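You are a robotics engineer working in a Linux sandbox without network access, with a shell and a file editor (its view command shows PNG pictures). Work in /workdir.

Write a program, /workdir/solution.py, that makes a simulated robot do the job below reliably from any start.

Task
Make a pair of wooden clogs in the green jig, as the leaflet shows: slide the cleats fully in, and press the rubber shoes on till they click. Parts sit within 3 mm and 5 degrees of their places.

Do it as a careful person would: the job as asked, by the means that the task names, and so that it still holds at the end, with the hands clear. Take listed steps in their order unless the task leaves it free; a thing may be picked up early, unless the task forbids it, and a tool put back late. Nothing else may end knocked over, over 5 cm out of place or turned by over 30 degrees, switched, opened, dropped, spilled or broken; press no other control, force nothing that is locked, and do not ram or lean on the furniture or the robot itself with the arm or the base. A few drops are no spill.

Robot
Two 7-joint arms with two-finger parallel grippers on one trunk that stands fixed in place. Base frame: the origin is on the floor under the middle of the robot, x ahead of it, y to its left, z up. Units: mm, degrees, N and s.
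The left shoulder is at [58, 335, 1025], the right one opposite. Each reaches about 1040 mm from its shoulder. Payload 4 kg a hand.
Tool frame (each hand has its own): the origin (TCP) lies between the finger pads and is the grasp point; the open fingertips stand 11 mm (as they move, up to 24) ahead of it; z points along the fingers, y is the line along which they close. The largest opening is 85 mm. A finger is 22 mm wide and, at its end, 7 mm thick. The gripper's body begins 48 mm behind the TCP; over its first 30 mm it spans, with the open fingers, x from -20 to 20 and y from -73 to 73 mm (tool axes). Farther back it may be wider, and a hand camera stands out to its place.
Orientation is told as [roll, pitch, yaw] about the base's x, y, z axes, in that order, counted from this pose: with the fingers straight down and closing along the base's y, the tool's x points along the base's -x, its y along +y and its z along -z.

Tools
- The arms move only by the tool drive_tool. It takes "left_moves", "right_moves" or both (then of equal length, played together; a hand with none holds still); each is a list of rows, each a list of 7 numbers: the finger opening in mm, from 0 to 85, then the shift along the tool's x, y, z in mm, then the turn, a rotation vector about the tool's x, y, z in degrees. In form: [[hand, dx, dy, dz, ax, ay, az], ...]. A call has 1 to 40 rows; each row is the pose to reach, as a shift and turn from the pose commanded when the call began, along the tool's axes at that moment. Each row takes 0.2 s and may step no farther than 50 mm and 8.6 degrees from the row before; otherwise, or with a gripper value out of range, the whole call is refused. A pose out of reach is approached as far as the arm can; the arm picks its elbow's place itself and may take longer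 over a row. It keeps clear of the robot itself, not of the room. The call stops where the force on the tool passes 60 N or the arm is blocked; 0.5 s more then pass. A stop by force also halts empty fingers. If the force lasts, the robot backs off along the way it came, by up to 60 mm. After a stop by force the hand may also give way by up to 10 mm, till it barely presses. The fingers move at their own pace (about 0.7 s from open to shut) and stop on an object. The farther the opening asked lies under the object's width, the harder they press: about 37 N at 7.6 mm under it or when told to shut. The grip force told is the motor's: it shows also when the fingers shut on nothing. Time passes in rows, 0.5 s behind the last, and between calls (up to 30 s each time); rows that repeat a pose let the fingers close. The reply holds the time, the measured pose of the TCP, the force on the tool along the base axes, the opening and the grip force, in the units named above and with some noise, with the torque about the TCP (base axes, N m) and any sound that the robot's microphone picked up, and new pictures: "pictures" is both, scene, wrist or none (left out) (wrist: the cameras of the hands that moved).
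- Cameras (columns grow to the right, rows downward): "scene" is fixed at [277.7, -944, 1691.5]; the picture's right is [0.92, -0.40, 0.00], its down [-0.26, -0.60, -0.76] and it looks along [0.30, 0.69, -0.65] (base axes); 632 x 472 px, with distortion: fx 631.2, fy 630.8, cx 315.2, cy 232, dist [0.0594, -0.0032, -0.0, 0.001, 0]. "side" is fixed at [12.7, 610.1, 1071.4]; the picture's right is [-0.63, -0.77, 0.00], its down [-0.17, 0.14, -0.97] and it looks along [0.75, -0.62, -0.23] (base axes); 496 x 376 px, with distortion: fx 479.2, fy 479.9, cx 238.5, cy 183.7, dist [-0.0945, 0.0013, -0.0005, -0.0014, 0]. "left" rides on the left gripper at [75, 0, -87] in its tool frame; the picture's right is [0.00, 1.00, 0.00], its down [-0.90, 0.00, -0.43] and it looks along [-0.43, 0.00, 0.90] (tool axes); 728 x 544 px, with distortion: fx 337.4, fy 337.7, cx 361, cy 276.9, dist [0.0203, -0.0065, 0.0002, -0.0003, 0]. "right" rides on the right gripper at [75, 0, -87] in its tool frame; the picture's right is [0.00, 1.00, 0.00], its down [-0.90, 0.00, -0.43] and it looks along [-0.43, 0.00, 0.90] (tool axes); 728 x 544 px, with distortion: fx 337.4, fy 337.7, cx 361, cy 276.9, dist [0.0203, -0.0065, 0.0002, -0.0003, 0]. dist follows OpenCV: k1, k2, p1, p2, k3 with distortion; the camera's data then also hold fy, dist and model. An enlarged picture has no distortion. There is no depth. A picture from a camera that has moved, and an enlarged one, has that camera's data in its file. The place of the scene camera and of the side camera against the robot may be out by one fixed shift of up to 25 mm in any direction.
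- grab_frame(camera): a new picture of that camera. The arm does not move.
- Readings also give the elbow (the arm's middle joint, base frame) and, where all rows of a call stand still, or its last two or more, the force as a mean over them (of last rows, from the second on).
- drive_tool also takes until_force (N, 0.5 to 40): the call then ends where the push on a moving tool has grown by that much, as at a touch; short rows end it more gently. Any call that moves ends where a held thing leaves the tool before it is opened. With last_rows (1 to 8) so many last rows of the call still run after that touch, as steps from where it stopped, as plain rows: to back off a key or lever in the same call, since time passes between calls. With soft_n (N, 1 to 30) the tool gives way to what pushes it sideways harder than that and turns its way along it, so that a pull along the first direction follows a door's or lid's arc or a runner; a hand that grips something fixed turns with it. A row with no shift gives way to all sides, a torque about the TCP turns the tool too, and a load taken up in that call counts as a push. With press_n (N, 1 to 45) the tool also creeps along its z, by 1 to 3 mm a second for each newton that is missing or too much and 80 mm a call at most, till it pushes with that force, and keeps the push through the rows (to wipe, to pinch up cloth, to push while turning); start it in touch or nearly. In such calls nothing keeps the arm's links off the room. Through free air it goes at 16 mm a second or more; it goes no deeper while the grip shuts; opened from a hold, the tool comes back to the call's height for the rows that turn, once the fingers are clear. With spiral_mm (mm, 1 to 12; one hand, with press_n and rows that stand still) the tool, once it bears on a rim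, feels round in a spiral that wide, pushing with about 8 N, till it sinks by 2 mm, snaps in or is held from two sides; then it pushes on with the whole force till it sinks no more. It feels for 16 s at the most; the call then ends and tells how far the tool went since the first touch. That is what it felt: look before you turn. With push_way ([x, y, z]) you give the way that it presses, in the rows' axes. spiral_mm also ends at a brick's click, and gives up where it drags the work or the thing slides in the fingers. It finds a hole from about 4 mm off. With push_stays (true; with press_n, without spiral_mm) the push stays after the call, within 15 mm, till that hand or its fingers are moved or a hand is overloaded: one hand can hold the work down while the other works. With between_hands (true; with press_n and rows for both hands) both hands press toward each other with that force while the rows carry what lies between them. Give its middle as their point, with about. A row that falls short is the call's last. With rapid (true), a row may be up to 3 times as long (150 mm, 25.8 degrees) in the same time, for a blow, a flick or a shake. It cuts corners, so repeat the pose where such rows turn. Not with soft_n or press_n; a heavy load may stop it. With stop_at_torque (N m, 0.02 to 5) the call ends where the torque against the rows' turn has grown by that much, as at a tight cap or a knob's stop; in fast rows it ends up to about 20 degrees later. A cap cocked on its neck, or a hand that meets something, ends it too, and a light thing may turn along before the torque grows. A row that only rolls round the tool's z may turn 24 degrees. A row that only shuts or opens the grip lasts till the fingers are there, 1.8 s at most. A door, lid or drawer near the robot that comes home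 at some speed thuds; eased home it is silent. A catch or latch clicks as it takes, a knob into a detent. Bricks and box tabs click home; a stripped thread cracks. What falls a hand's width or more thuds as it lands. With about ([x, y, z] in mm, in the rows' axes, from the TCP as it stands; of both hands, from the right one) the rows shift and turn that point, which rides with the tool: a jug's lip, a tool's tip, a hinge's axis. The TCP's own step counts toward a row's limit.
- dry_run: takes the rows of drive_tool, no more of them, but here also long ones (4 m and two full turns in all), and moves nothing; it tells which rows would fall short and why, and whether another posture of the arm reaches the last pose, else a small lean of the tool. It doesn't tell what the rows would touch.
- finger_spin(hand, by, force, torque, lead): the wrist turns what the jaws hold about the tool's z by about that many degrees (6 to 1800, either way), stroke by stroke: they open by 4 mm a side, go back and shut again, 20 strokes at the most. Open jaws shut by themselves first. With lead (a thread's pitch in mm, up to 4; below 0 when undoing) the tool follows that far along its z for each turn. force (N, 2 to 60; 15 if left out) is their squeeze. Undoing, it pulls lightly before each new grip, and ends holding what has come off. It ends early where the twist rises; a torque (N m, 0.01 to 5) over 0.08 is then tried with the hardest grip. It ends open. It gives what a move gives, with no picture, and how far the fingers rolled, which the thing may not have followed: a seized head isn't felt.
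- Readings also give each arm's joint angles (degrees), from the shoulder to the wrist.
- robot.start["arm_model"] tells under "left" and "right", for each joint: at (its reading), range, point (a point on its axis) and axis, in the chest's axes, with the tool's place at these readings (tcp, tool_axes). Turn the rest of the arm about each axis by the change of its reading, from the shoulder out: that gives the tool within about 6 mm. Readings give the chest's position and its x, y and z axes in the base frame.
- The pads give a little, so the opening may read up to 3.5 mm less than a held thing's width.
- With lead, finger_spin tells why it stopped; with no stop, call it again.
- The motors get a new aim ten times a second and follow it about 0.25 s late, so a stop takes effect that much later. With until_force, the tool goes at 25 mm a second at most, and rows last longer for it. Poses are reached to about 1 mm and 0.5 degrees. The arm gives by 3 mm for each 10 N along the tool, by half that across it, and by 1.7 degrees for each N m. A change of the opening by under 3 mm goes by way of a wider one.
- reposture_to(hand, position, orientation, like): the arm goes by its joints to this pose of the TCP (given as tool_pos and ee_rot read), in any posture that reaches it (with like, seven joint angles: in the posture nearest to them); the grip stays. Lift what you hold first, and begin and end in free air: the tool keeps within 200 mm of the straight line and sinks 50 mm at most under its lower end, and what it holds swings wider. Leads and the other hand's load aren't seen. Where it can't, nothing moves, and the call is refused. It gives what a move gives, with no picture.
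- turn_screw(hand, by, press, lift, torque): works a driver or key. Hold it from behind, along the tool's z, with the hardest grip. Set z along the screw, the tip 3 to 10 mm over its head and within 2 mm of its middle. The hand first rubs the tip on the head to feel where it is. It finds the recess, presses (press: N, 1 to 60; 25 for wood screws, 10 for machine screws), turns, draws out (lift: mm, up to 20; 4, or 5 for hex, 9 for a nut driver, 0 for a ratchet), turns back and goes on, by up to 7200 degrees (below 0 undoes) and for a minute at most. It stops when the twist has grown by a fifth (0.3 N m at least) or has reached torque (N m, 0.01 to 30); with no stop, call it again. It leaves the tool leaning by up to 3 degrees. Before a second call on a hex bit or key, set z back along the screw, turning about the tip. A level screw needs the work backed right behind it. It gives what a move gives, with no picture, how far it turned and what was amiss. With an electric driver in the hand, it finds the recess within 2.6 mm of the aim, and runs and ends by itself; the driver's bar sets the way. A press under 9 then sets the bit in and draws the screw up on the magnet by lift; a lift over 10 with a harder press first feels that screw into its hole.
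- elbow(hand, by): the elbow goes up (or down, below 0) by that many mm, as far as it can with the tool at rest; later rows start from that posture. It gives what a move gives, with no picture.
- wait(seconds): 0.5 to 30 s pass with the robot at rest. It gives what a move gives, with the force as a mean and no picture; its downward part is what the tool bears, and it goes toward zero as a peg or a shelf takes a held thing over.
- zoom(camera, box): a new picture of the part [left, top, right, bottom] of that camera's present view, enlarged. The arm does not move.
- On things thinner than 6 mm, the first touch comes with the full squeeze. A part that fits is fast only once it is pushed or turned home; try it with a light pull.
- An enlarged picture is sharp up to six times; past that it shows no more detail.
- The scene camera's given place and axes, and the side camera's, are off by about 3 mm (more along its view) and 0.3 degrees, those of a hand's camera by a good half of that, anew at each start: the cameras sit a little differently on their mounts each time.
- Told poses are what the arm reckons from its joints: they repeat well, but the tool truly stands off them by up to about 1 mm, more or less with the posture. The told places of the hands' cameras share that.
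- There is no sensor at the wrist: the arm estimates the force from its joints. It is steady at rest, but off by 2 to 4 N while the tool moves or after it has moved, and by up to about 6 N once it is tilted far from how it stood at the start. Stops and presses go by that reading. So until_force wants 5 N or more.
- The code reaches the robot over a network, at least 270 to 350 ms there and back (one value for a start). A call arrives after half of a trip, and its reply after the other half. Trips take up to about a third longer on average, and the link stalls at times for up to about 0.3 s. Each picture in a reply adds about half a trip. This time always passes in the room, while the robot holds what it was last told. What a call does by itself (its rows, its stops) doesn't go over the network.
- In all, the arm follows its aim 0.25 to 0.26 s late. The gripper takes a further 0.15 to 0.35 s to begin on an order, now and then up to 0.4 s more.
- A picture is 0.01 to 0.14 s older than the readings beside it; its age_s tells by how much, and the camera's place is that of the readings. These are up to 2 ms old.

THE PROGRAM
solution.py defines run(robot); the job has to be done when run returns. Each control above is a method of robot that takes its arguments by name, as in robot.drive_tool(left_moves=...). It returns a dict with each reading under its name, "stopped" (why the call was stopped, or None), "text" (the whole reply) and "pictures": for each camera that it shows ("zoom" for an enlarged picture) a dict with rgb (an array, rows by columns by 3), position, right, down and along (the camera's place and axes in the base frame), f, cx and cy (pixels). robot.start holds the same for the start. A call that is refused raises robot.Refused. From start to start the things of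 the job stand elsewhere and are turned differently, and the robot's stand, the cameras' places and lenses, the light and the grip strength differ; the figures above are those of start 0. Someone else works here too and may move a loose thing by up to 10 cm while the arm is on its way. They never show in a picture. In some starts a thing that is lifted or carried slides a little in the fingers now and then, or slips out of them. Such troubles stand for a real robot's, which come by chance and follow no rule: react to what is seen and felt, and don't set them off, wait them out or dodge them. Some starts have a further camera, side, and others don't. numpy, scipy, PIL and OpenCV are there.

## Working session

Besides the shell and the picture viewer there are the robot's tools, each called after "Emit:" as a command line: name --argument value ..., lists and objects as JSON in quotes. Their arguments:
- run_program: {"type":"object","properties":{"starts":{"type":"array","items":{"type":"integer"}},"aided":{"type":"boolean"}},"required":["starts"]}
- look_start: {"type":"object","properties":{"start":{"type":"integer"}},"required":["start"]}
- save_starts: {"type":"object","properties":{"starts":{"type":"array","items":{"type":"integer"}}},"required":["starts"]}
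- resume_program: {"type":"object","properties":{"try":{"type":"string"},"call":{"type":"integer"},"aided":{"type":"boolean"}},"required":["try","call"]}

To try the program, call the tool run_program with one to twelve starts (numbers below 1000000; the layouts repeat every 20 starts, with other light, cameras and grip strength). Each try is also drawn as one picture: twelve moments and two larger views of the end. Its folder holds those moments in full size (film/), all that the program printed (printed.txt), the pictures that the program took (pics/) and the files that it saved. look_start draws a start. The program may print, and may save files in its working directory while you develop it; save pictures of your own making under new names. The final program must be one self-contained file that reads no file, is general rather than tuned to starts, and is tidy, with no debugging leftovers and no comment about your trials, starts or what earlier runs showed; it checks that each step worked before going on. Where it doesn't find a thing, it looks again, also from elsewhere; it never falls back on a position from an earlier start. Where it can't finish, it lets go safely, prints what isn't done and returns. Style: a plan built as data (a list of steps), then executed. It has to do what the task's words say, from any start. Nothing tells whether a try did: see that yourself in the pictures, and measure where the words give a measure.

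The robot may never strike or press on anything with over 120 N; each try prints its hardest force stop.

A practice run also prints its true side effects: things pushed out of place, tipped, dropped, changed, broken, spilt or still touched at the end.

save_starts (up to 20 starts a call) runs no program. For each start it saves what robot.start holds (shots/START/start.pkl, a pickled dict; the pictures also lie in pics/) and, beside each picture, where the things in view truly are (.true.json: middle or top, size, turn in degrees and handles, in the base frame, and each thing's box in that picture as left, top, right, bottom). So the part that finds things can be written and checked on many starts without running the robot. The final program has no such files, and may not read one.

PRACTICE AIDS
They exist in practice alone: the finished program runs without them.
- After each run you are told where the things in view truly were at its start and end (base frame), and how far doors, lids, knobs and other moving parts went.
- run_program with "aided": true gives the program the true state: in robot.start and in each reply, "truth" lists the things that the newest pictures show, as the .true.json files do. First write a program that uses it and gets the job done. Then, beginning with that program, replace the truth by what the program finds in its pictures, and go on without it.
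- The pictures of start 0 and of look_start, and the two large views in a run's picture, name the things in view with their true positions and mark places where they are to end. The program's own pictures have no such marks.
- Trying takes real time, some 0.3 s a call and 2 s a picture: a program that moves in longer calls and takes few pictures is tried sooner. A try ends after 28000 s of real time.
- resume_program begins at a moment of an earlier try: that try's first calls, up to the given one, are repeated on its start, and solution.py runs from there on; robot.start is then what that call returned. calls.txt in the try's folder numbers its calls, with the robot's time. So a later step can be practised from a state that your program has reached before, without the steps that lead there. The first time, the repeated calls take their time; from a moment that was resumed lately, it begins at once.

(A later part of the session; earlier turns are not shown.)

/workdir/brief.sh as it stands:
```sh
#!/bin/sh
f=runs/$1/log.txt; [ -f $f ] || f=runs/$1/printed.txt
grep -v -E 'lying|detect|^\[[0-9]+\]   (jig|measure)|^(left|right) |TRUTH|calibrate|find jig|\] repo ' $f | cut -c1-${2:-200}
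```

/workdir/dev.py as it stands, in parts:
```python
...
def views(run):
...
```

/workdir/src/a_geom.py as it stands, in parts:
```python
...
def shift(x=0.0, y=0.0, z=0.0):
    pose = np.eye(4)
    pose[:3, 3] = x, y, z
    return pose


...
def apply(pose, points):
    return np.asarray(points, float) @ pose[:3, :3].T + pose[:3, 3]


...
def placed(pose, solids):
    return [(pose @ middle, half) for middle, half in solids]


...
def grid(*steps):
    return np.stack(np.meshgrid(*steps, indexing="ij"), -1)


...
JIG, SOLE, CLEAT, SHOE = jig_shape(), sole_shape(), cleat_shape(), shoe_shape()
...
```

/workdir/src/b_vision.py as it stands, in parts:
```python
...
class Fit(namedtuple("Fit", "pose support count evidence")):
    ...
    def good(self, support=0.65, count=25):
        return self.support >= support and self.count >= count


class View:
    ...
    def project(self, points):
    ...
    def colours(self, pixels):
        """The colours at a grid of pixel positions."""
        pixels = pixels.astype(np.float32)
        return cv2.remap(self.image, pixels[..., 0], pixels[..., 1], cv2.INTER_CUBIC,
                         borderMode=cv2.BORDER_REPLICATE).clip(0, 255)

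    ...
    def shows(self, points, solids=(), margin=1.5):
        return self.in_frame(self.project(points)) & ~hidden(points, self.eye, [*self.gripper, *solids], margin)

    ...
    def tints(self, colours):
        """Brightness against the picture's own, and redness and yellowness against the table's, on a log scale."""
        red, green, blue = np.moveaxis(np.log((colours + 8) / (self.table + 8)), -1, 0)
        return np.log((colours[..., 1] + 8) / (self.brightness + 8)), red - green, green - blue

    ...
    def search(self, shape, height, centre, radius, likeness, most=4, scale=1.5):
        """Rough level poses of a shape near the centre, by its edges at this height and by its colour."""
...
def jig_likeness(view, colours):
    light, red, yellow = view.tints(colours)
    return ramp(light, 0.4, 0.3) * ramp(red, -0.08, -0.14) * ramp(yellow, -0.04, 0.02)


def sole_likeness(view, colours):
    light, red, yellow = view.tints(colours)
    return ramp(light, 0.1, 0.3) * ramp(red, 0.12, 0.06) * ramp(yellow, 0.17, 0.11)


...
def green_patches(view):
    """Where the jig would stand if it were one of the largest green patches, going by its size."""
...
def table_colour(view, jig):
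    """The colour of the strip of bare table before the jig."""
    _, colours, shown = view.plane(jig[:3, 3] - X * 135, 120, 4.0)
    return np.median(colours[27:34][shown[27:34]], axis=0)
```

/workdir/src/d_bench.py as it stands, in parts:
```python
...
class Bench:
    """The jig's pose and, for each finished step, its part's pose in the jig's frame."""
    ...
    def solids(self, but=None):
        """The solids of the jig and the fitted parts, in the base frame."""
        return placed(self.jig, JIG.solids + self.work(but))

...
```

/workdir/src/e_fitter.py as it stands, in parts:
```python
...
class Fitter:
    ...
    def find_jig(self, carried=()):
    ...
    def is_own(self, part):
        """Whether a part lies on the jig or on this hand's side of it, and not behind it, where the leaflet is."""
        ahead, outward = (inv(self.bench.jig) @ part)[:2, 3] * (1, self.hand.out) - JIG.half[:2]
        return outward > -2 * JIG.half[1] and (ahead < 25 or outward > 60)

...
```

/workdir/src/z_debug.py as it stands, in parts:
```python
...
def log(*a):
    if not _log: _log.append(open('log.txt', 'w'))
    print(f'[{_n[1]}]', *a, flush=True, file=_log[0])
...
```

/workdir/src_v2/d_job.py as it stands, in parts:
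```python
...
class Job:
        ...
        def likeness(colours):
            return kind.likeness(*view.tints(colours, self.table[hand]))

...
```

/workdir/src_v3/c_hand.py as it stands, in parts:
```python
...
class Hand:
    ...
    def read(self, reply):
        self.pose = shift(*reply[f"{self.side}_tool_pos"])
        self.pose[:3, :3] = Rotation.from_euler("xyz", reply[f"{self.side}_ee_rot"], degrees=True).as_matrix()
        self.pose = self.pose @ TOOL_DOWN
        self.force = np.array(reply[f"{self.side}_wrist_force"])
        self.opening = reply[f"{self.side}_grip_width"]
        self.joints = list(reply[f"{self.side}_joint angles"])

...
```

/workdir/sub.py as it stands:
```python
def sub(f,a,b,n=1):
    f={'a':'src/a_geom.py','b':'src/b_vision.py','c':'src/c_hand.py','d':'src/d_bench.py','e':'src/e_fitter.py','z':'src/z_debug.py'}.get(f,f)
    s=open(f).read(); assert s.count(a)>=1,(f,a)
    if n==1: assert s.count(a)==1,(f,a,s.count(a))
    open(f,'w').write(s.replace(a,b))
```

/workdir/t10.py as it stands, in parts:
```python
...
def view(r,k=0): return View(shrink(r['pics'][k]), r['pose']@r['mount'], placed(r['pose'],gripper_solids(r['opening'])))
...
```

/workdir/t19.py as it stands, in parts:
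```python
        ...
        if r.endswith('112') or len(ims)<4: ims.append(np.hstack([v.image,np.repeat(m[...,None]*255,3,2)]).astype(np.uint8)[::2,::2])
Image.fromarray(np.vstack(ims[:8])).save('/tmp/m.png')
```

Emit:
run_program --starts '[2034,2054,2009,2077,2008,112]'

```text
start 2034: the program ran to its end; ended at 1030 s after 386 calls; force stops 0; side effects: none; picture: runs/029_start2034/film.png
truly, at the start (base frame, mm): clog sole middle [669.0, 320.0, 757.0], turned -94.0 degrees; dovetailed cleat middle [567.0, 219.0, 765.0], turned -94.0 degrees; dovetailed cleat middle [629.0, 214.0, 765.0], turned -94.0 degrees; clog sole middle [713.0, -409.0, 757.0], turned -94.0 degrees; dovetailed cleat middle [626.0, -295.0, 765.0], turned -94.0 degrees; dovetailed cleat middle [688.0, -299.0, 765.0], turned -94.0 degrees; rubber shoe middle [692.0, 210.0, 755.0], turned -94.0 degrees; rubber shoe middle [755.0, 206.0, 755.0], turned -94.0 degrees; rubber shoe middle [751.0, -304.0, 755.0], turned -94.0 degrees; rubber shoe middle [814.0, -308.0, 755.0], turned -94.0 degrees; parts board middle [665.0, 262.0, 744.0], turned -94.0 degrees; clog jig middle [707.0, -20.0, 763.0], turned -90.0 degrees
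truly, at the end (base frame, mm): clog sole middle [669.0, 320.0, 757.0], turned -94.0 degrees; dovetailed cleat middle [567.0, 219.0, 765.0], turned -94.0 degrees; dovetailed cleat middle [629.0, 214.0, 765.0], turned -94.0 degrees; clog sole middle [707.0, -67.0, 772.0], turned -90.0 degrees; dovetailed cleat middle [626.0, -295.0, 765.0], turned -94.0 degrees; dovetailed cleat middle [688.0, -299.0, 765.0], turned -94.0 degrees; rubber shoe middle [692.0, 210.0, 755.0], turned -94.0 degrees; rubber shoe middle [755.0, 206.0, 755.0], turned -94.0 degrees; rubber shoe middle [751.0, -304.0, 755.0], turned -94.0 degrees; rubber shoe middle [814.0, -308.0, 755.0], turned -94.0 degrees; parts board middle [665.0, 262.0, 744.0], turned -94.0 degrees; parts board middle [717.0, -351.0, 744.0], turned -94.0 degrees; clog jig middle [707.0, -20.0, 763.0], turned -90.0 degrees; clog leaflet middle [939.0, 45.0, 873.0], turned -89.0 degrees
left sole: no sole stands ready on the board
left sole: no sole is in sight that the hand can take
left sole: no sole is in sight that the hand can take
left sole: no sole is in sight that the hand can take
left sole: no sole is in sight that the hand can take
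left sole: no sole is in sight that the hand can take
left sole: no sole is in sight that the hand can take
left sole: no sole is in sight that the hand can take
left sole: no sole is in sight that the hand can take
left sole: no sole is in sight that the hand can take
left sole: no sole is in sight that the hand can take
left sole: no sole is in sight that the hand can take
Giving up: no sole is in sight that the hand can take
Not done: left sole, left near cleat, left far cleat, right near cleat, right far cleat, right near shoe, right far shoe, left near shoe, left far shoe

start 2054: the program ran to its end; ended at 524 s after 250 calls; force stops 0; side effects: none; picture: runs/029_start2054/film.png
truly, at the start (base frame, mm): clog sole middle [669.0, 320.0, 757.0], turned -94.0 degrees; dovetailed cleat middle [567.0, 219.0, 765.0], turned -94.0 degrees; dovetailed cleat middle [629.0, 215.0, 765.0], turned -94.0 degrees; clog sole middle [713.0, -409.0, 757.0], turned -94.0 degrees; dovetailed cleat middle [626.0, -294.0, 765.0], turned -94.0 degrees; dovetailed cleat middle [689.0, -299.0, 765.0], turned -94.0 degrees; rubber shoe middle [692.0, 210.0, 755.0], turned -94.0 degrees; rubber shoe middle [755.0, 206.0, 755.0], turned -94.0 degrees; rubber shoe middle [751.0, -304.0, 755.0], turned -94.0 degrees; rubber shoe middle [814.0, -308.0, 755.0], turned -94.0 degrees; parts board middle [665.0, 262.0, 744.0], turned -94.0 degrees
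truly, at the end (base frame, mm): clog sole middle [708.0, 27.0, 772.0], turned -90.0 degrees; dovetailed cleat middle [662.0, 27.0, 790.0], turned -90.0 degrees; dovetailed cleat middle [754.0, 27.0, 790.0], turned -90.0 degrees; clog sole middle [708.0, -67.0, 772.0], turned -90.0 degrees; dovetailed cleat middle [754.0, -67.0, 790.0], turned -90.0 degrees; dovetailed cleat middle [662.0, -67.0, 790.0], turned -90.0 degrees; rubber shoe middle [754.0, 27.0, 805.0], turned -90.0 degrees; rubber shoe middle [662.0, 27.0, 805.0], turned -90.0 degrees; rubber shoe middle [754.0, -67.0, 805.0], turned -90.0 degrees; rubber shoe middle [662.0, -67.0, 805.0], turned -90.0 degrees; parts board middle [665.0, 262.0, 744.0], turned -94.0 degrees; parts board middle [717.0, -351.0, 744.0], turned -94.0 degrees; clog jig middle [707.0, -20.0, 763.0], turned -90.0 degrees; clog leaflet middle [939.0, 45.0, 873.0], turned -89.0 degrees
left near cleat: the part slipped out of the fingers
Both clogs are finished.

start 2009: the program ran to its end; ended at 483 s after 239 calls; force stops 0; side effects: none; picture: runs/029_start2009/film.png
truly, at the start (base frame, mm): clog sole middle [669.0, 302.0, 757.0], turned -85.0 degrees; dovetailed cleat middle [585.0, 186.0, 765.0], turned -85.0 degrees; dovetailed cleat middle [648.0, 192.0, 765.0], turned -85.0 degrees; clog sole middle [714.0, -343.0, 757.0], turned -97.0 degrees; dovetailed cleat middle [632.0, -225.0, 765.0], turned -97.0 degrees; dovetailed cleat middle [695.0, -232.0, 765.0], turned -97.0 degrees; rubber shoe middle [710.0, 197.0, 755.0], turned -85.0 degrees; rubber shoe middle [773.0, 203.0, 755.0], turned -85.0 degrees; rubber shoe middle [757.0, -239.0, 755.0], turned -97.0 degrees; rubber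 shoe middle [820.0, -247.0, 755.0], turned -97.0 degrees; parts board middle [675.0, 244.0, 744.0], turned -85.0 degrees; clog jig middle [707.0, -20.0, 763.0], turned -90.0 degrees; parts board middle [721.0, -286.0, 744.0], turned -97.0 degrees
truly, at the end (base frame, mm): clog sole middle [707.0, 27.0, 772.0], turned -90.0 degrees; dovetailed cleat middle [754.0, 27.0, 790.0], turned -90.0 degrees; dovetailed cleat middle [661.0, 27.0, 790.0], turned -90.0 degrees; clog sole middle [706.0, -68.0, 772.0], turned -90.0 degrees; dovetailed cleat middle [660.0, -68.0, 790.0], turned -90.0 degrees; dovetailed cleat middle [752.0, -68.0, 790.0], turned -90.0 degrees; rubber shoe middle [754.0, 27.0, 805.0], turned -90.0 degrees; rubber shoe middle [661.0, 27.0, 805.0], turned -90.0 degrees; rubber shoe middle [752.0, -68.0, 805.0], turned -90.0 degrees; rubber shoe middle [660.0, -68.0, 805.0], turned -90.0 degrees; parts board middle [675.0, 244.0, 744.0], turned -85.0 degrees; parts board middle [721.0, -286.0, 744.0], turned -97.0 degrees; clog jig middle [707.0, -20.0, 763.0], turned -90.0 degrees
right far shoe: the part slipped out of the fingers
Both clogs are finished.

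start 2077: the program ran to its end; ended at 440 s after 223 calls; force stops 0; side effects: none; picture: runs/029_start2077/film.png
truly, at the start (base frame, mm): clog sole middle [719.0, 299.0, 757.0], turned -91.0 degrees; dovetailed cleat middle [622.0, 194.0, 765.0], turned -91.0 degrees; dovetailed cleat middle [685.0, 192.0, 765.0], turned -91.0 degrees; clog sole middle [691.0, -364.0, 757.0], turned -83.0 degrees; dovetailed cleat middle [583.0, -269.0, 765.0], turned -83.0 degrees; dovetailed cleat middle [646.0, -261.0, 765.0], turned -83.0 degrees; rubber shoe middle [748.0, 191.0, 755.0], turned -91.0 degrees; rubber shoe middle [811.0, 189.0, 755.0], turned -91.0 degrees; rubber shoe middle [708.0, -253.0, 755.0], turned -83.0 degrees; rubber shoe middle [771.0, -245.0, 755.0], turned -83.0 degrees; parts board middle [684.0, -306.0, 744.0], turned -83.0 degrees; clog jig middle [707.0, -20.0, 763.0], turned -90.0 degrees; parts board middle [718.0, 241.0, 744.0], turned -91.0 degrees
truly, at the end (base frame, mm): clog sole middle [707.0, 27.0, 772.0], turned -90.0 degrees; dovetailed cleat middle [752.0, 28.0, 790.0], turned -90.0 degrees; dovetailed cleat middle [661.0, 27.0, 790.0], turned -90.0 degrees; clog sole middle [707.0, -67.0, 772.0], turned -90.0 degrees; dovetailed cleat middle [753.0, -68.0, 790.0], turned -90.0 degrees; dovetailed cleat middle [661.0, -68.0, 790.0], turned -90.0 degrees; rubber shoe middle [661.0, 27.0, 805.0], turned -90.0 degrees; rubber shoe middle [752.0, 28.0, 805.0], turned -90.0 degrees; rubber shoe middle [661.0, -68.0, 805.0], turned -90.0 degrees; rubber shoe middle [753.0, -68.0, 805.0], turned -90.0 degrees; parts board middle [684.0, -306.0, 744.0], turned -83.0 degrees; parts board middle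 [718.0, 241.0, 744.0], turned -91.0 degrees; clog jig middle [707.0, -20.0, 763.0], turned -90.0 degrees
right sole: the sole rests on a stop
Both clogs are finished.

start 2008: the program ran to its end; ended at 484 s after 238 calls; force stops 0; side effects: none; picture: runs/029_start2008/film.png
truly, at the start (base frame, mm): clog sole middle [710.0, 327.0, 757.0], turned -89.0 degrees; dovetailed cleat middle [617.0, 218.0, 765.0], turned -89.0 degrees; dovetailed cleat middle [680.0, 218.0, 765.0], turned -89.0 degrees; clog sole middle [688.0, -380.0, 757.0], turned -100.0 degrees; dovetailed cleat middle [613.0, -257.0, 765.0], turned -100.0 degrees; dovetailed cleat middle [675.0, -268.0, 765.0], turned -100.0 degrees; rubber shoe middle [743.0, 219.0, 755.0], turned -89.0 degrees; rubber shoe middle [806.0, 220.0, 755.0], turned -89.0 degrees; rubber shoe middle [737.0, -279.0, 755.0], turned -100.0 degrees; rubber shoe middle [799.0, -289.0, 755.0], turned -100.0 degrees; parts board middle [711.0, 269.0, 744.0], turned -89.0 degrees; parts board middle [698.0, -323.0, 744.0], turned -100.0 degrees; clog jig middle [707.0, -20.0, 763.0], turned -90.0 degrees
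truly, at the end (base frame, mm): clog sole middle [707.0, 27.0, 772.0], turned -90.0 degrees; dovetailed cleat middle [661.0, 27.0, 790.0], turned -90.0 degrees; dovetailed cleat middle [753.0, 27.0, 790.0], turned -90.0 degrees; clog sole middle [707.0, -67.0, 772.0], turned -90.0 degrees; dovetailed cleat middle [753.0, -67.0, 790.0], turned -90.0 degrees; dovetailed cleat middle [661.0, -67.0, 790.0], turned -90.0 degrees; rubber shoe middle [661.0, 27.0, 805.0], turned -90.0 degrees; rubber shoe middle [753.0, 27.0, 805.0], turned -90.0 degrees; rubber shoe middle [661.0, -67.0, 805.0], turned -90.0 degrees; rubber shoe middle [753.0, -67.0, 805.0], turned -90.0 degrees; parts board middle [698.0, -323.0, 744.0], turned -100.0 degrees; parts board middle [711.0, 269.0, 744.0], turned -89.0 degrees; clog jig middle [707.0, -20.0, 763.0], turned -90.0 degrees
left sole: no sole stands ready on the board
Both clogs are finished.

start 112: the program ran to its end; ended at 535 s after 264 calls; force stops 0; side effects: none; picture: runs/029_start112/film.png
truly, at the start (base frame, mm): clog sole middle [686.0, 299.0, 757.0], turned -90.0 degrees; dovetailed cleat middle [592.0, 190.0, 765.0], turned -90.0 degrees; dovetailed cleat middle [655.0, 191.0, 765.0], turned -90.0 degrees; clog sole middle [733.0, -362.0, 757.0], turned -78.0 degrees; dovetailed cleat middle [618.0, -276.0, 765.0], turned -78.0 degrees; dovetailed cleat middle [680.0, -263.0, 765.0], turned -78.0 degrees; rubber shoe middle [718.0, 191.0, 755.0], turned -90.0 degrees; rubber shoe middle [781.0, 192.0, 755.0], turned -90.0 degrees; rubber shoe middle [742.0, -250.0, 755.0], turned -78.0 degrees; rubber shoe middle [803.0, -238.0, 755.0], turned -78.0 degrees; parts board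 middle [687.0, 241.0, 744.0], turned -90.0 degrees; parts board middle [721.0, -306.0, 744.0], turned -78.0 degrees; clog jig middle [707.0, -20.0, 763.0], turned -90.0 degrees
truly, at the end (base frame, mm): clog sole middle [708.0, 27.0, 772.0], turned -90.0 degrees; dovetailed cleat middle [754.0, 27.0, 790.0], turned -90.0 degrees; dovetailed cleat middle [662.0, 27.0, 790.0], turned -90.0 degrees; clog sole middle [707.0, -67.0, 772.0], turned -90.0 degrees; dovetailed cleat middle [753.0, -67.0, 790.0], turned -90.0 degrees; dovetailed cleat middle [661.0, -67.0, 790.0], turned -90.0 degrees; rubber shoe middle [754.0, 27.0, 805.0], turned -90.0 degrees; rubber shoe middle [662.0, 27.0, 805.0], turned -90.0 degrees; rubber shoe middle [661.0, -67.0, 805.0], turned -90.0 degrees; rubber shoe middle [753.0, -67.0, 805.0], turned -90.0 degrees; parts board middle [687.0, 241.0, 744.0], turned -90.0 degrees; parts board middle [721.0, -306.0, 744.0], turned -79.0 degrees; clog jig middle [707.0, -20.0, 763.0], turned -90.0 degrees
left sole: the part slipped out of the fingers
Both clogs are finished.
```

```bash
cd /workdir && cat > t20.py <<'E'
from dev import *
ims=[]
for r,k in (('023_start119',9),('023_start123',13),('023_start122',13),('029_start2034',9)):
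    v=views(r)[k]; m=jig_likeness(v,cv2.blur(v.image,(5,5)))
    ims.append(np.hstack([v.image,np.repeat(m[...,None]*255,3,2)]).astype(np.uint8)[::2,::2])
vs=views('029_start2034'); ks=[k for k in vs if vs[k].d['side']=='left' and k>20][:4]; print(ks, vs[ks[0]].table)
ims2=[]
for k in ks:
    v=vs[k]; m=sole_likeness(v,cv2.blur(v.image,(3,3))); print(v.brightness)
    ims2.append(np.hstack([v.image,np.repeat(m[...,None]*255,3,2)]).astype(np.uint8)[::2,::2])
Image.fromarray(np.hstack([np.vstack(ims),np.vstack(ims2)])).save('/tmp/m.png')
E
python3 t20.py; ./brief.sh 029_start2077 | head -20; grep -B8 -m1 TROUBLE runs/029_start2008/log.txt | cut -c1-250;  grep -B8 -m1 TROUBLE runs/023_start114/printed.txt | cut -c1-250; grep -B8 -m1 TROUBLE runs/023_start120/printed.txt | cut -c1-250
```

```text
[32, 34, 36, 38] [247.27 207.56 168.9 ]
210.0
211.0
229.0
217.0
[14] ===== right sole
[21] take 55.9 55.6 [ 0.24 -0.02  0.25  0.12 -0.2  -0.07] lean 15
[23]   in hand [-0.01 -0.03  0.14 -0.06 -0.01 -0.08] 0.91 191
[26] push -0.5 [ 0.36  1.99 15.07] [-0.1 -2.4  3.4]
[27] down [-0.06  0.09 13.68] [-0.5 -1.1 -0.6]
[30] down [-1.41 -0.57  8.18] [ 0.8 -2.4  1. ]
[33] down [ 1.18 -0.88  4.37] [-4.1 -2.6  0.2]
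[34] TROUBLE the sole rests on a stop
[36]   in hand [-0.3  -0.02 -3.07 -0.11  0.02  0.11] 0.91 193
[38] push -0.5 [ 0.36 -0.27 13.27] [ 0.7 -2.2 -0.8]
[39] down [ 1.98 -0.57  4.91] [-0.5 -1.4  0.7]
[42] down [ 0.43 -0.42  0.61] [-1.7 -1.1  4.7]
[46] ACCEPT? [ 0.4  -0.47  1.04  0.15] 1.4
[47] ===== left sole
[54] take 55.9 55.6 [-0.17 -0.13 -0.05  0.14 -0.1  -0.16] lean 15
[56]   in hand [ 0.38 -0.    0.27 -0.02  0.02  0.01] 0.88 195
[58] push -0.5 [ 0.15 -0.2  13.42] [-1.   2.1 -1.1]
[59] down [ 0.42 -0.18  1.73] [0.1 0.3 1. ]
[63] ACCEPT? [ 0.08 -0.26  1.76  0.13] 1.4
[64] ===== left near cleat
[29] down [ 0.59 -0.45  0.25] [-2.1  0.6  3.7]
[33]   jig [706.61 -19.34 739.26   0.25   0.07  -0.11] 0.97 240
[33]   measure sole [  0.47 -47.06  24.6    0.11   0.02  -0.06] 1.0 218
[33] ACCEPT? [ 0.47 -0.54  0.6   0.13] 1.4
[34] ===== left sole
[35] detect sole [(709.7, 326.5, 749.2, 0.8, 0.96, 218, True)]
[37] detect sole [(709.9, 326.7, 748.2, 0.8, 1.0, 218, True)]
[39] detect sole [(710.0, 326.6, 747.8, 0.7, 1.0, 205, False)]
[39] TROUBLE no sole stands ready on the board
[32]   jig [706.7  -21.02 738.91  -0.14  -0.06   0.06] 0.83 248
[32]   measure sole [  0.64 -47.19  24.69  -0.03  -0.14   0.09] 1.0 218
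[32] ACCEPT? [ 0.64 -0.41  0.69  0.17] 1.4
[33] ===== left sole
[34] detect sole [(667.9, 320.3, 748.5, -3.9, 1.0, 218, True)]
[36] detect sole [(667.9, 320.3, 748.3, -4.0, 1.0, 218, True)]
[38] detect sole [(668.1, 320.0, 748.4, -4.0, 1.0, 201, False)]
left sole: no sole stands ready on the board
[38] TROUBLE no sole stands ready on the board
[31]   jig [706.52 -20.24 738.78   0.08  -0.    -0.08] 0.94 254
[31]   measure sole [  0.32 -47.08  24.5    0.04  -0.27   0.12] 1.0 209
[31] ACCEPT? [ 0.32 -0.52  0.5   0.3 ] 1.4
[32] ===== left sole
[33] detect sole [(736.4, 323.9, 748.9, 3.3, 1.0, 218, True)]
[35] detect sole [(736.7, 324.0, 748.4, 3.2, 0.99, 218, True)]
[37] detect sole [(736.6, 324.5, 748.3, 3.4, 1.0, 205, False)]
left sole: no sole stands ready on the board
[37] TROUBLE no sole stands ready on the board
```

View /tmp/m.png

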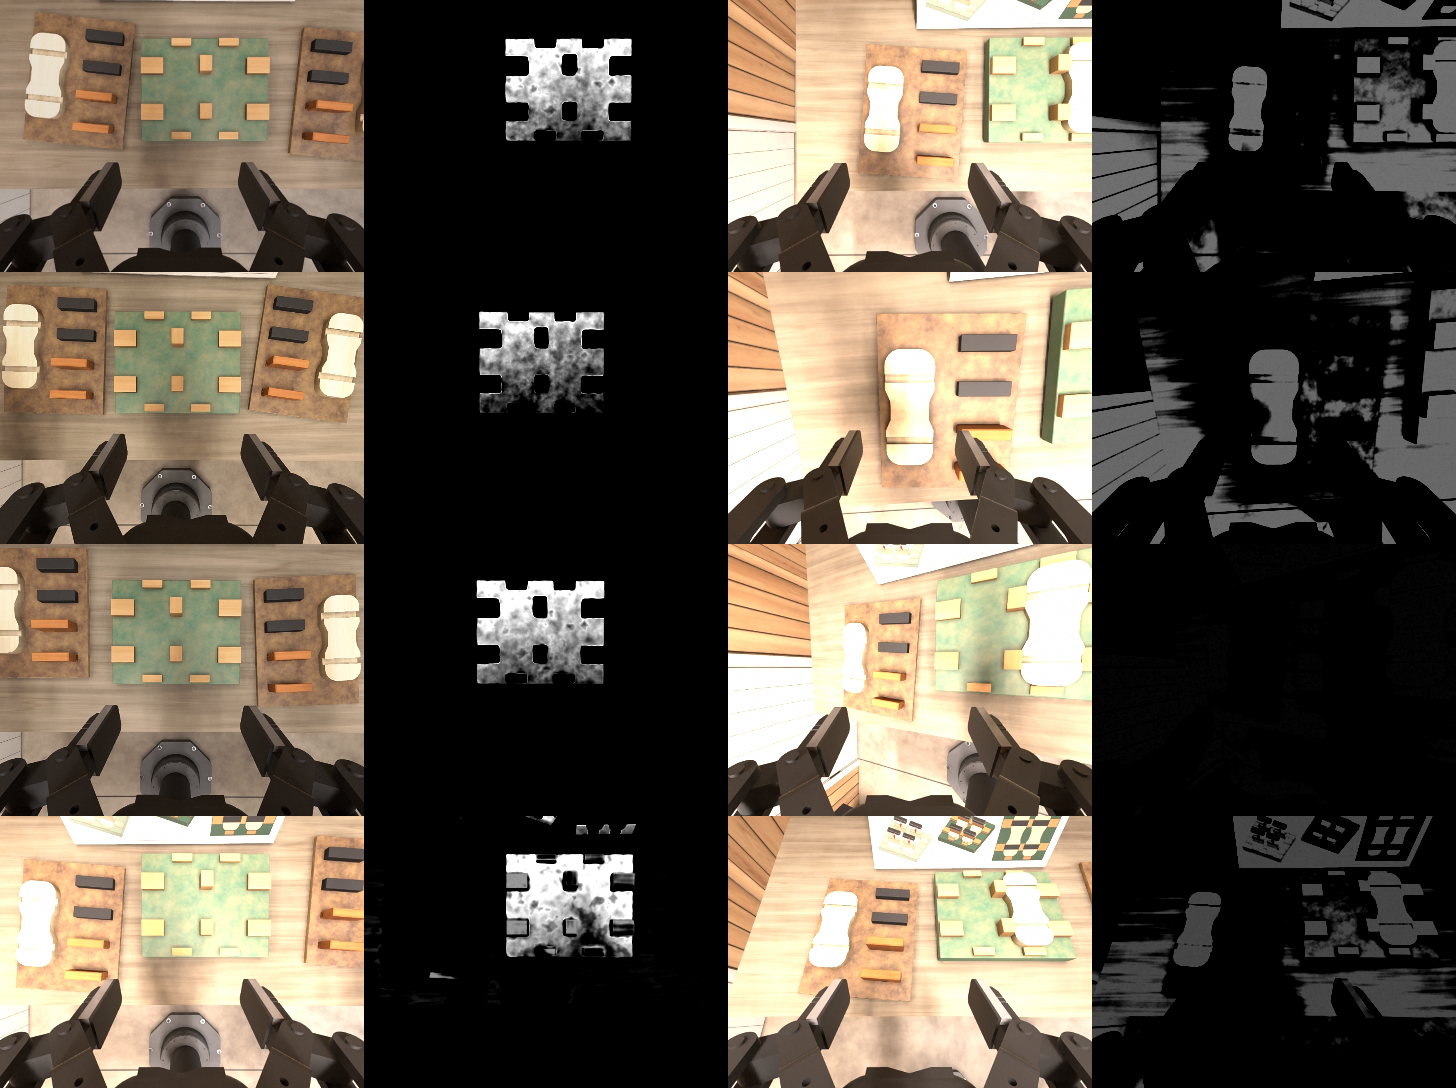

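```bash
cd /workdir && python3 - <<'E'
import glob,re,os,numpy as np
out={'right':[],'left':[]}
for r in sorted(glob.glob('runs/0[12]*')):
    f=r+'/log.txt' if os.path.exists(r+'/log.txt') else r+'/printed.txt'
    if int(r[5:8])<14: continue
    L=open(f).read().split('\n'); side=None
    for a,b in zip(L,L[1:]):
        if '=====' in a: side=a.split()[2]
        if 'push -0.5' in a and 'down' in b:
            g=lambda s:[float(x) for x in re.findall(r'\[([^\]]*)\]',s)[1].split()]
            out[side].append(g(a)+g(b))
for s,v in out.items():
    v=np.array(v); ok=v[:,5]<3; d=v[:,3]-v[:,0]
    print(s,len(v),'x before',v[:,0].mean().round(2),v[:,0].std().round(2),'drift',d.mean().round(2),d.std().round(2))
    print(' ok',np.sort(v[ok,3])); print(' miss',v[~ok][:,[0,3]].tolist())
E
```

```text
right 37 x before 0.02 0.34 drift 0.41 0.42
 ok [-0.58 -0.11  0.02  0.11  0.12  0.13  0.18  0.18  0.25  0.28  0.31  0.32
  0.33  0.34  0.38  0.42  0.42  0.52  0.54  0.59  0.63  0.65  0.67  0.69]
 miss [[0.2, 0.43], [-0.05, 0.44], [0.06, 1.17], [-0.51, -0.05], [0.19, 0.98], [-0.66, -0.01], [0.61, 1.16], [0.83, 1.14], [0.22, 0.08], [0.24, 1.02], [0.29, 0.18], [0.36, -0.06], [0.36, 1.98]]
left 27 x before -0.01 0.42 drift 0.37 0.4
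 ok [-0.2  -0.2  -0.14  0.03  0.04  0.1   0.19  0.21  0.25  0.34  0.35  0.39
  0.42  0.57  0.59  0.62  0.64  0.67  0.68  0.7   0.73  0.83  0.96]
 miss [[-0.6, 0.27], [-0.55, 0.1], [-0.63, -0.32], [0.57, 0.93]]
```

```bash
cd /workdir && python3 - <<'E'
import glob,re,os,numpy as np
for r in sorted(glob.glob('runs/02[39]*')):
    f=r+'/log.txt' if os.path.exists(r+'/log.txt') else r+'/printed.txt'
    T=open(f).read().split('=====')
    for t in T[1:3]:
        if t.count('] down')>1:
            print(r,t.split('\n')[0])
            print('\n'.join(l[:110] for l in t.split('\n') if re.search(r'down|push|in hand|turned|  jig|ACCEPT',l)))
E
```

```text
runs/023_start117  left sole
[41]   in hand [-0.08 -0.01  0.17  0.07  0.01  0.01] 0.9 197
[41]   jig [706.04 -20.52 737.76  -0.17   0.19   0.02] 0.77 169
[43] push -0.5 [-0.6  -0.05 14.78] [0.1 1.  2.6]
[44] down [0.27 0.07 5.79] [-0.9 -0.3  2.8]
[47] down [-1.93  0.07  5.88] [0.6 0.1 2.2]
[50] down [ 1.53 -0.21  1.5 ] [-4.7  2.2  7.8]
[54]   jig [706.27 -20.14 738.1   -0.15   0.24  -0.03] 0.67 234
[54] ACCEPT? [ 0.98 -0.25  1.46  0.3 ] 1.4
runs/023_start118  left sole
[40]   in hand [-0.45 -0.03  0.12  0.04  0.03 -0.02] 0.87 195
[40]   jig [705.79 -20.02 737.83   0.09   0.12  -0.02] 0.69 162
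[43] push -0.5 [-0.55 -0.59 13.81] [ 0.5 -0.3  0.2]
[44] down [ 0.1  -0.61  4.89] [-0.1  1.   1.7]
[47] down [-1.56 -0.55  4.89] [-0.5  0.5  1.5]
[50] down [ 1.54 -0.85  1.13] [-5.9  2.7  6. ]
[54]   jig [706.12 -19.89 737.98   0.04   0.23  -0.14] 0.71 226
[54] ACCEPT? [ 0.85 -0.47  0.97  0.07] 1.4
runs/023_start119  right sole
[23]   in hand [ 0.16 -0.02  0.37 -0.17  0.01  0.05] 0.91 164
[23]   jig [707.25 -20.87 738.98  -0.1   -0.16   0.1 ] 0.83 188
[25] push -0.5 [ 0.22 -0.4  13.87] [ 0.7 -0.1 -4. ]
[26] down [ 0.08 -0.69  4.69] [0.5 0.7 1. ]
[29] down [-0.81 -0.16  1.11] [ 1.8 -3.2  4.9]
[33]   jig [708.3  -20.88 738.87  -0.1   -0.07   0.04] 0.78 262
[33] ACCEPT? [-0.49 -0.2   1.32  0.23] 1.4
runs/023_start123  left sole
[65]   in hand [ 0.06  0.05  0.02  0.02  0.03 -0.04] 0.91 193
[65]   jig [706.39 -20.19 738.63  -0.01   0.07  -0.06] 0.84 141
[70] push -0.5 [-0.63 -0.29 13.47] [ 0.  -0.1 -0.5]
[71] down [-0.32 -0.38  4.27] [ 1.  -0.1 -1.1]
[74] down [-0.43  0.07  0.28] [3.  0.2 3.6]
[78]   jig [706.5  -20.45 738.64  -0.     0.09   0.01] 0.8 224
[78] ACCEPT? [-0.43  0.07  0.68  0.17] 1.4
runs/029_start112  right sole
[23]   in hand [-0.14  0.    0.42  0.1   0.01  0.13] 0.89 197
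[23]   jig [706.6  -19.97 738.91   0.09  -0.04  -0.11] 0.78 180
[31] push -0.5 [ 0.24 -0.31 13.63] [ 1.2 -2.3 -1.3]
[32] down [ 1.02 -0.59  5.04] [ 1.  -2.4  1.6]
[35] down [ 0.29 -0.55  0.52] [ 3.5 -0.3  4.3]
[39]   jig [706.48 -19.87 738.96   0.01   0.02  -0.06] 0.82 247
[39] ACCEPT? [ 0.23 -0.59  0.71  0.14] 1.4
runs/029_start112  left sole
[56]   jig [708.22 -20.03 739.47   0.05  -0.22   0.04] 0.99 431
[77]   in hand [-0.15 -0.   -4.93 -0.06 -0.03  0.04] 0.87 195
[77]   jig [706.77 -20.65 737.85  -0.11   0.    -0.12] 0.78 151
[80] push -0.5 [ 0.57 -0.08 14.19] [-1.4  0.1 -0.5]
[81] down [ 0.93 -0.16  5.52] [-1.7 -1.5  1.9]
[84] down [0.38 0.6  1.52] [-0.9 -1.1  3.4]
[88]   jig [706.81 -20.74 738.2   -0.2    0.1    0.03] 0.77 241
[88] ACCEPT? [0.78 0.57 1.55 0.42] 1.4
runs/029_start2009  right sole
[23]   in hand [ 0.26 -0.02  0.14 -0.1   0.03 -0.16] 0.88 195
[23]   jig [706.62 -20.59 738.14   0.04   0.09  -0.04] 0.82 155
[25] push -0.5 [ 0.29 -0.43 13.18] [-1.6 -0.3 -2.9]
[26] down [ 0.18 -0.97  4.99] [-1.6 -0.6  0.9]
[29] down [-0.71 -0.82  0.89] [-1.2 -0.6  5.2]
[33]   jig [706.32 -20.4  738.43   0.     0.08  -0.02] 0.84 248
[33] ACCEPT? [-0.54 -0.64  0.96  0.23] 1.4
runs/029_start2077  right sole
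[23]   in hand [-0.01 -0.03  0.14 -0.06 -0.01 -0.08] 0.91 191
[23]   jig [706.83 -20.62 738.5    0.07  -0.07  -0.1 ] 0.89 158
[26] push -0.5 [ 0.36  1.99 15.07] [-0.1 -2.4  3.4]
[27] down [-0.06  0.09 13.68] [-0.5 -1.1 -0.6]
[30] down [-1.41 -0.57  8.18] [ 0.8 -2.4  1. ]
[33] down [ 1.18 -0.88  4.37] [-4.1 -2.6  0.2]
[36]   in hand [-0.3  -0.02 -3.07 -0.11  0.02  0.11] 0.91 193
[36]   jig [706.71 -20.3  738.56   0.1   -0.06  -0.07] 0.87 185
[38] push -0.5 [ 0.36 -0.27 13.27] [ 0.7 -2.2 -0.8]
[39] down [ 1.98 -0.57  4.91] [-0.5 -1.4  0.7]
[42] down [ 0.43 -0.42  0.61] [-1.7 -1.1  4.7]
[46]   jig [706.65 -20.54 738.38   0.01   0.03  -0.07] 0.81 249
[46] ACCEPT? [ 0.4  -0.47  1.04  0.15] 1.4
```

```bash
cd /workdir && python3 - <<'E'
from sub import sub
sub('b','''        usual = np.median(self.image[:self.size[1] // 2], axis=(0, 1))
        self.brightness, self.table = usual[1], usual if table is None else table
''','''        self.brightness = min(np.median(self.image[:self.size[1] // 2, :, 1]), BRIGHTEST)
        self.cast = np.median(hue(self.image), axis=(0, 1)) if table is None else hue(table)
''')
sub('b','''        red, green, blue = np.moveaxis(np.log((colours + 8) / (self.table + 8)), -1, 0)
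        return np.log((colours[..., 1] + 8) / (self.brightness + 8)), red - green, green - blue
''','''        return np.log((colours[..., 1] + 8) / (self.brightness + 8)), *np.moveaxis(hue(colours) - self.cast, -1, 0)
''')
sub('b','''def hidden(''','''# White has to count as light even in an overexposed picture.
BRIGHTEST = 190.0


def hue(colours):
    """Redness and yellowness, on a log scale."""
    return -np.diff(np.log(colours + 8))


def hidden(''')
sub('e','''            if (part.good(support, 50) and len(top) and self.is_own(part.pose)
                    and kind.likeness(view, view.colours(view.project(top)[None])).mean() > 0.35
''','''            if (part.good(support, 50) and len(top) and self.is_own(part.pose)
                    and (part.good(0.9) or kind.likeness(view, view.colours(view.project(top)[None])).mean() > 0.35)
''')
E
cat > t19.py <<'E'
from dev import *
for r in sorted(os.listdir('runs')):
    if not r.startswith(('015','023','029')): continue
    vs=views(r); o=[]
    for k in (9,13):
        v=vs[k]
        J=shift(707,-20,739)
        P=apply(J,grid(np.arange(-75,76,5.),np.arange(-70,71,5.),[24.]).reshape(-1,3)); P=P[v.shows(P,placed(J,JIG.solids[1:]),2)]
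        l,red,y=v.tints(v.colours(v.project(P)[None])[0])
        b=Bench(); ok=b.find_jig(v,[])
        o.append(f"{ok} z={[p[2].round() for p in green_patches(v)][0]} cast-table {v.cast-hue(table_colour(v,J))} red {np.percentile(red,[50,95])} yel {np.percentile(y,[5,50])} l {np.percentile(l,95):.2f}")
    print(r[9:],*o,sep=' | ')
E
python3 t19.py
```

```text
104 | True z=742.0 cast-table [0.01 0.  ] red [-0.22 -0.15] yel [0.01 0.04] l 0.18 | True z=740.0 cast-table [-0.01 -0.  ] red [-0.21 -0.16] yel [0.02 0.05] l 0.12
105 | True z=740.0 cast-table [0. 0.] red [-0.22 -0.16] yel [0.02 0.05] l 0.22 | True z=741.0 cast-table [-0.    0.01] red [-0.22 -0.16] yel [0.03 0.05] l 0.14
106 | True z=741.0 cast-table [-0.01  0.01] red [-0.22 -0.16] yel [0.02 0.05] l 0.17 | True z=741.0 cast-table [-0.01  0.  ] red [-0.22 -0.15] yel [0.02 0.06] l 0.14
107 | True z=740.0 cast-table [ 0. -0.] red [-0.21 -0.16] yel [0.02 0.04] l 0.14 | True z=741.0 cast-table [-0. -0.] red [-0.21 -0.15] yel [0.02 0.05] l 0.11
108 | True z=740.0 cast-table [-0. -0.] red [-0.22 -0.16] yel [0.03 0.05] l 0.17 | True z=741.0 cast-table [-0.01  0.  ] red [-0.22 -0.16] yel [0.03 0.05] l 0.14
109 | True z=741.0 cast-table [0. 0.] red [-0.23 -0.17] yel [0.04 0.06] l 0.20 | True z=741.0 cast-table [-0.  0.] red [-0.23 -0.16] yel [0.04 0.06] l 0.14
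112 | True z=743.0 cast-table [-0.  0.] red [-0.22 -0.16] yel [0.02 0.05] l 0.13 | True z=744.0 cast-table [0. 0.] red [-0.22 -0.16] yel [0.05 0.07] l 0.14
113 | True z=740.0 cast-table [-0. -0.] red [-0.21 -0.15] yel [0.03 0.05] l 0.15 | True z=741.0 cast-table [-0. -0.] red [-0.21 -0.15] yel [0.04 0.06] l 0.12
114 | True z=739.0 cast-table [0. 0.] red [-0.21 -0.15] yel [0.02 0.04] l 0.19 | True z=741.0 cast-table [0. 0.] red [-0.21 -0.15] yel [0.02 0.04] l 0.13
115 | True z=741.0 cast-table [-0.01  0.01] red [-0.2  -0.15] yel [0.02 0.05] l 0.17 | True z=740.0 cast-table [-0.   -0.01] red [-0.2  -0.14] yel [0.04 0.06] l 0.14
116 | True z=742.0 cast-table [0. 0.] red [-0.22 -0.16] yel [0.02 0.05] l 0.19 | True z=739.0 cast-table [0.01 0.01] red [-0.22 -0.16] yel [0.03 0.05] l 0.12
117 | True z=741.0 cast-table [-0.01  0.01] red [-0.23 -0.16] yel [0.02 0.05] l 0.14 | True z=740.0 cast-table [-0.01  0.01] red [-0.22 -0.16] yel [0.02 0.05] l 0.14
118 | True z=740.0 cast-table [-0.01  0.01] red [-0.23 -0.16] yel [0.02 0.05] l 0.15 | True z=740.0 cast-table [-0.01  0.01] red [-0.23 -0.16] yel [0.03 0.05] l 0.13
119 | True z=741.0 cast-table [-0. -0.] red [-0.22 -0.16] yel [0.02 0.05] l 0.14 | True z=742.0 cast-table [0. 0.] red [-0.21 -0.15] yel [0.02 0.04] l 0.13
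120 | True z=741.0 cast-table [ 0.   -0.02] red [-0.2  -0.15] yel [0.01 0.04] l 0.16 | True z=740.0 cast-table [ 0. -0.] red [-0.2  -0.15] yel [0.01 0.04] l 0.15
121 | True z=741.0 cast-table [-0.01  0.  ] red [-0.22 -0.16] yel [0.02 0.05] l 0.16 | True z=741.0 cast-table [-0.01  0.  ] red [-0.22 -0.16] yel [0.03 0.05] l 0.13
122 | True z=739.0 cast-table [0.01 0.  ] red [-0.21 -0.16] yel [0.02 0.04] l 0.21 | True z=740.0 cast-table [0.   0.01] red [-0.21 -0.15] yel [0.02 0.04] l 0.13
123 | True z=741.0 cast-table [ 0. -0.] red [-0.22 -0.16] yel [0.02 0.04] l 0.17 | True z=741.0 cast-table [-0.01  0.  ] red [-0.22 -0.16] yel [0.01 0.04] l 0.16
112 | True z=738.0 cast-table [-0.05  0.03] red [-0.17 -0.11] yel [-0.01  0.02] l 0.14 | True z=737.0 cast-table [-0.03  0.04] red [-0.19 -0.13] yel [-0.01  0.01] l 0.15
2008 | True z=737.0 cast-table [-0.04  0.03] red [-0.18 -0.12] yel [-0.02  0.01] l 0.14 | False z=662.0 cast-table [-0.03  0.04] red [-0.18 -0.12] yel [-0.03 -0.01] l 0.13
2009 | True z=737.0 cast-table [-0.04  0.03] red [-0.18 -0.12] yel [-0.    0.02] l 0.15 | True z=737.0 cast-table [-0.03  0.04] red [-0.2  -0.13] yel [-0.    0.02] l 0.14
2034 | True z=738.0 cast-table [-0.06  0.03] red [-0.16 -0.12] yel [-0.03  0.01] l 0.28 | False z=648.0 cast-table [-0.04  0.06] red [-0.18 -0.12] yel [-0.03 -0.01] l 0.12
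2054 | True z=738.0 cast-table [-0.04  0.03] red [-0.17 -0.11] yel [-0.01  0.02] l 0.19 | True z=736.0 cast-table [-0.05  0.05] red [-0.16 -0.1 ] yel [-0.01  0.01] l 0.12
2077 | True z=738.0 cast-table [-0.04  0.03] red [-0.19 -0.13] yel [-0.    0.02] l 0.17 | True z=729.0 cast-table [-0.04  0.05] red [-0.19 -0.12] yel [-0.03  0.01] l 0.16
```

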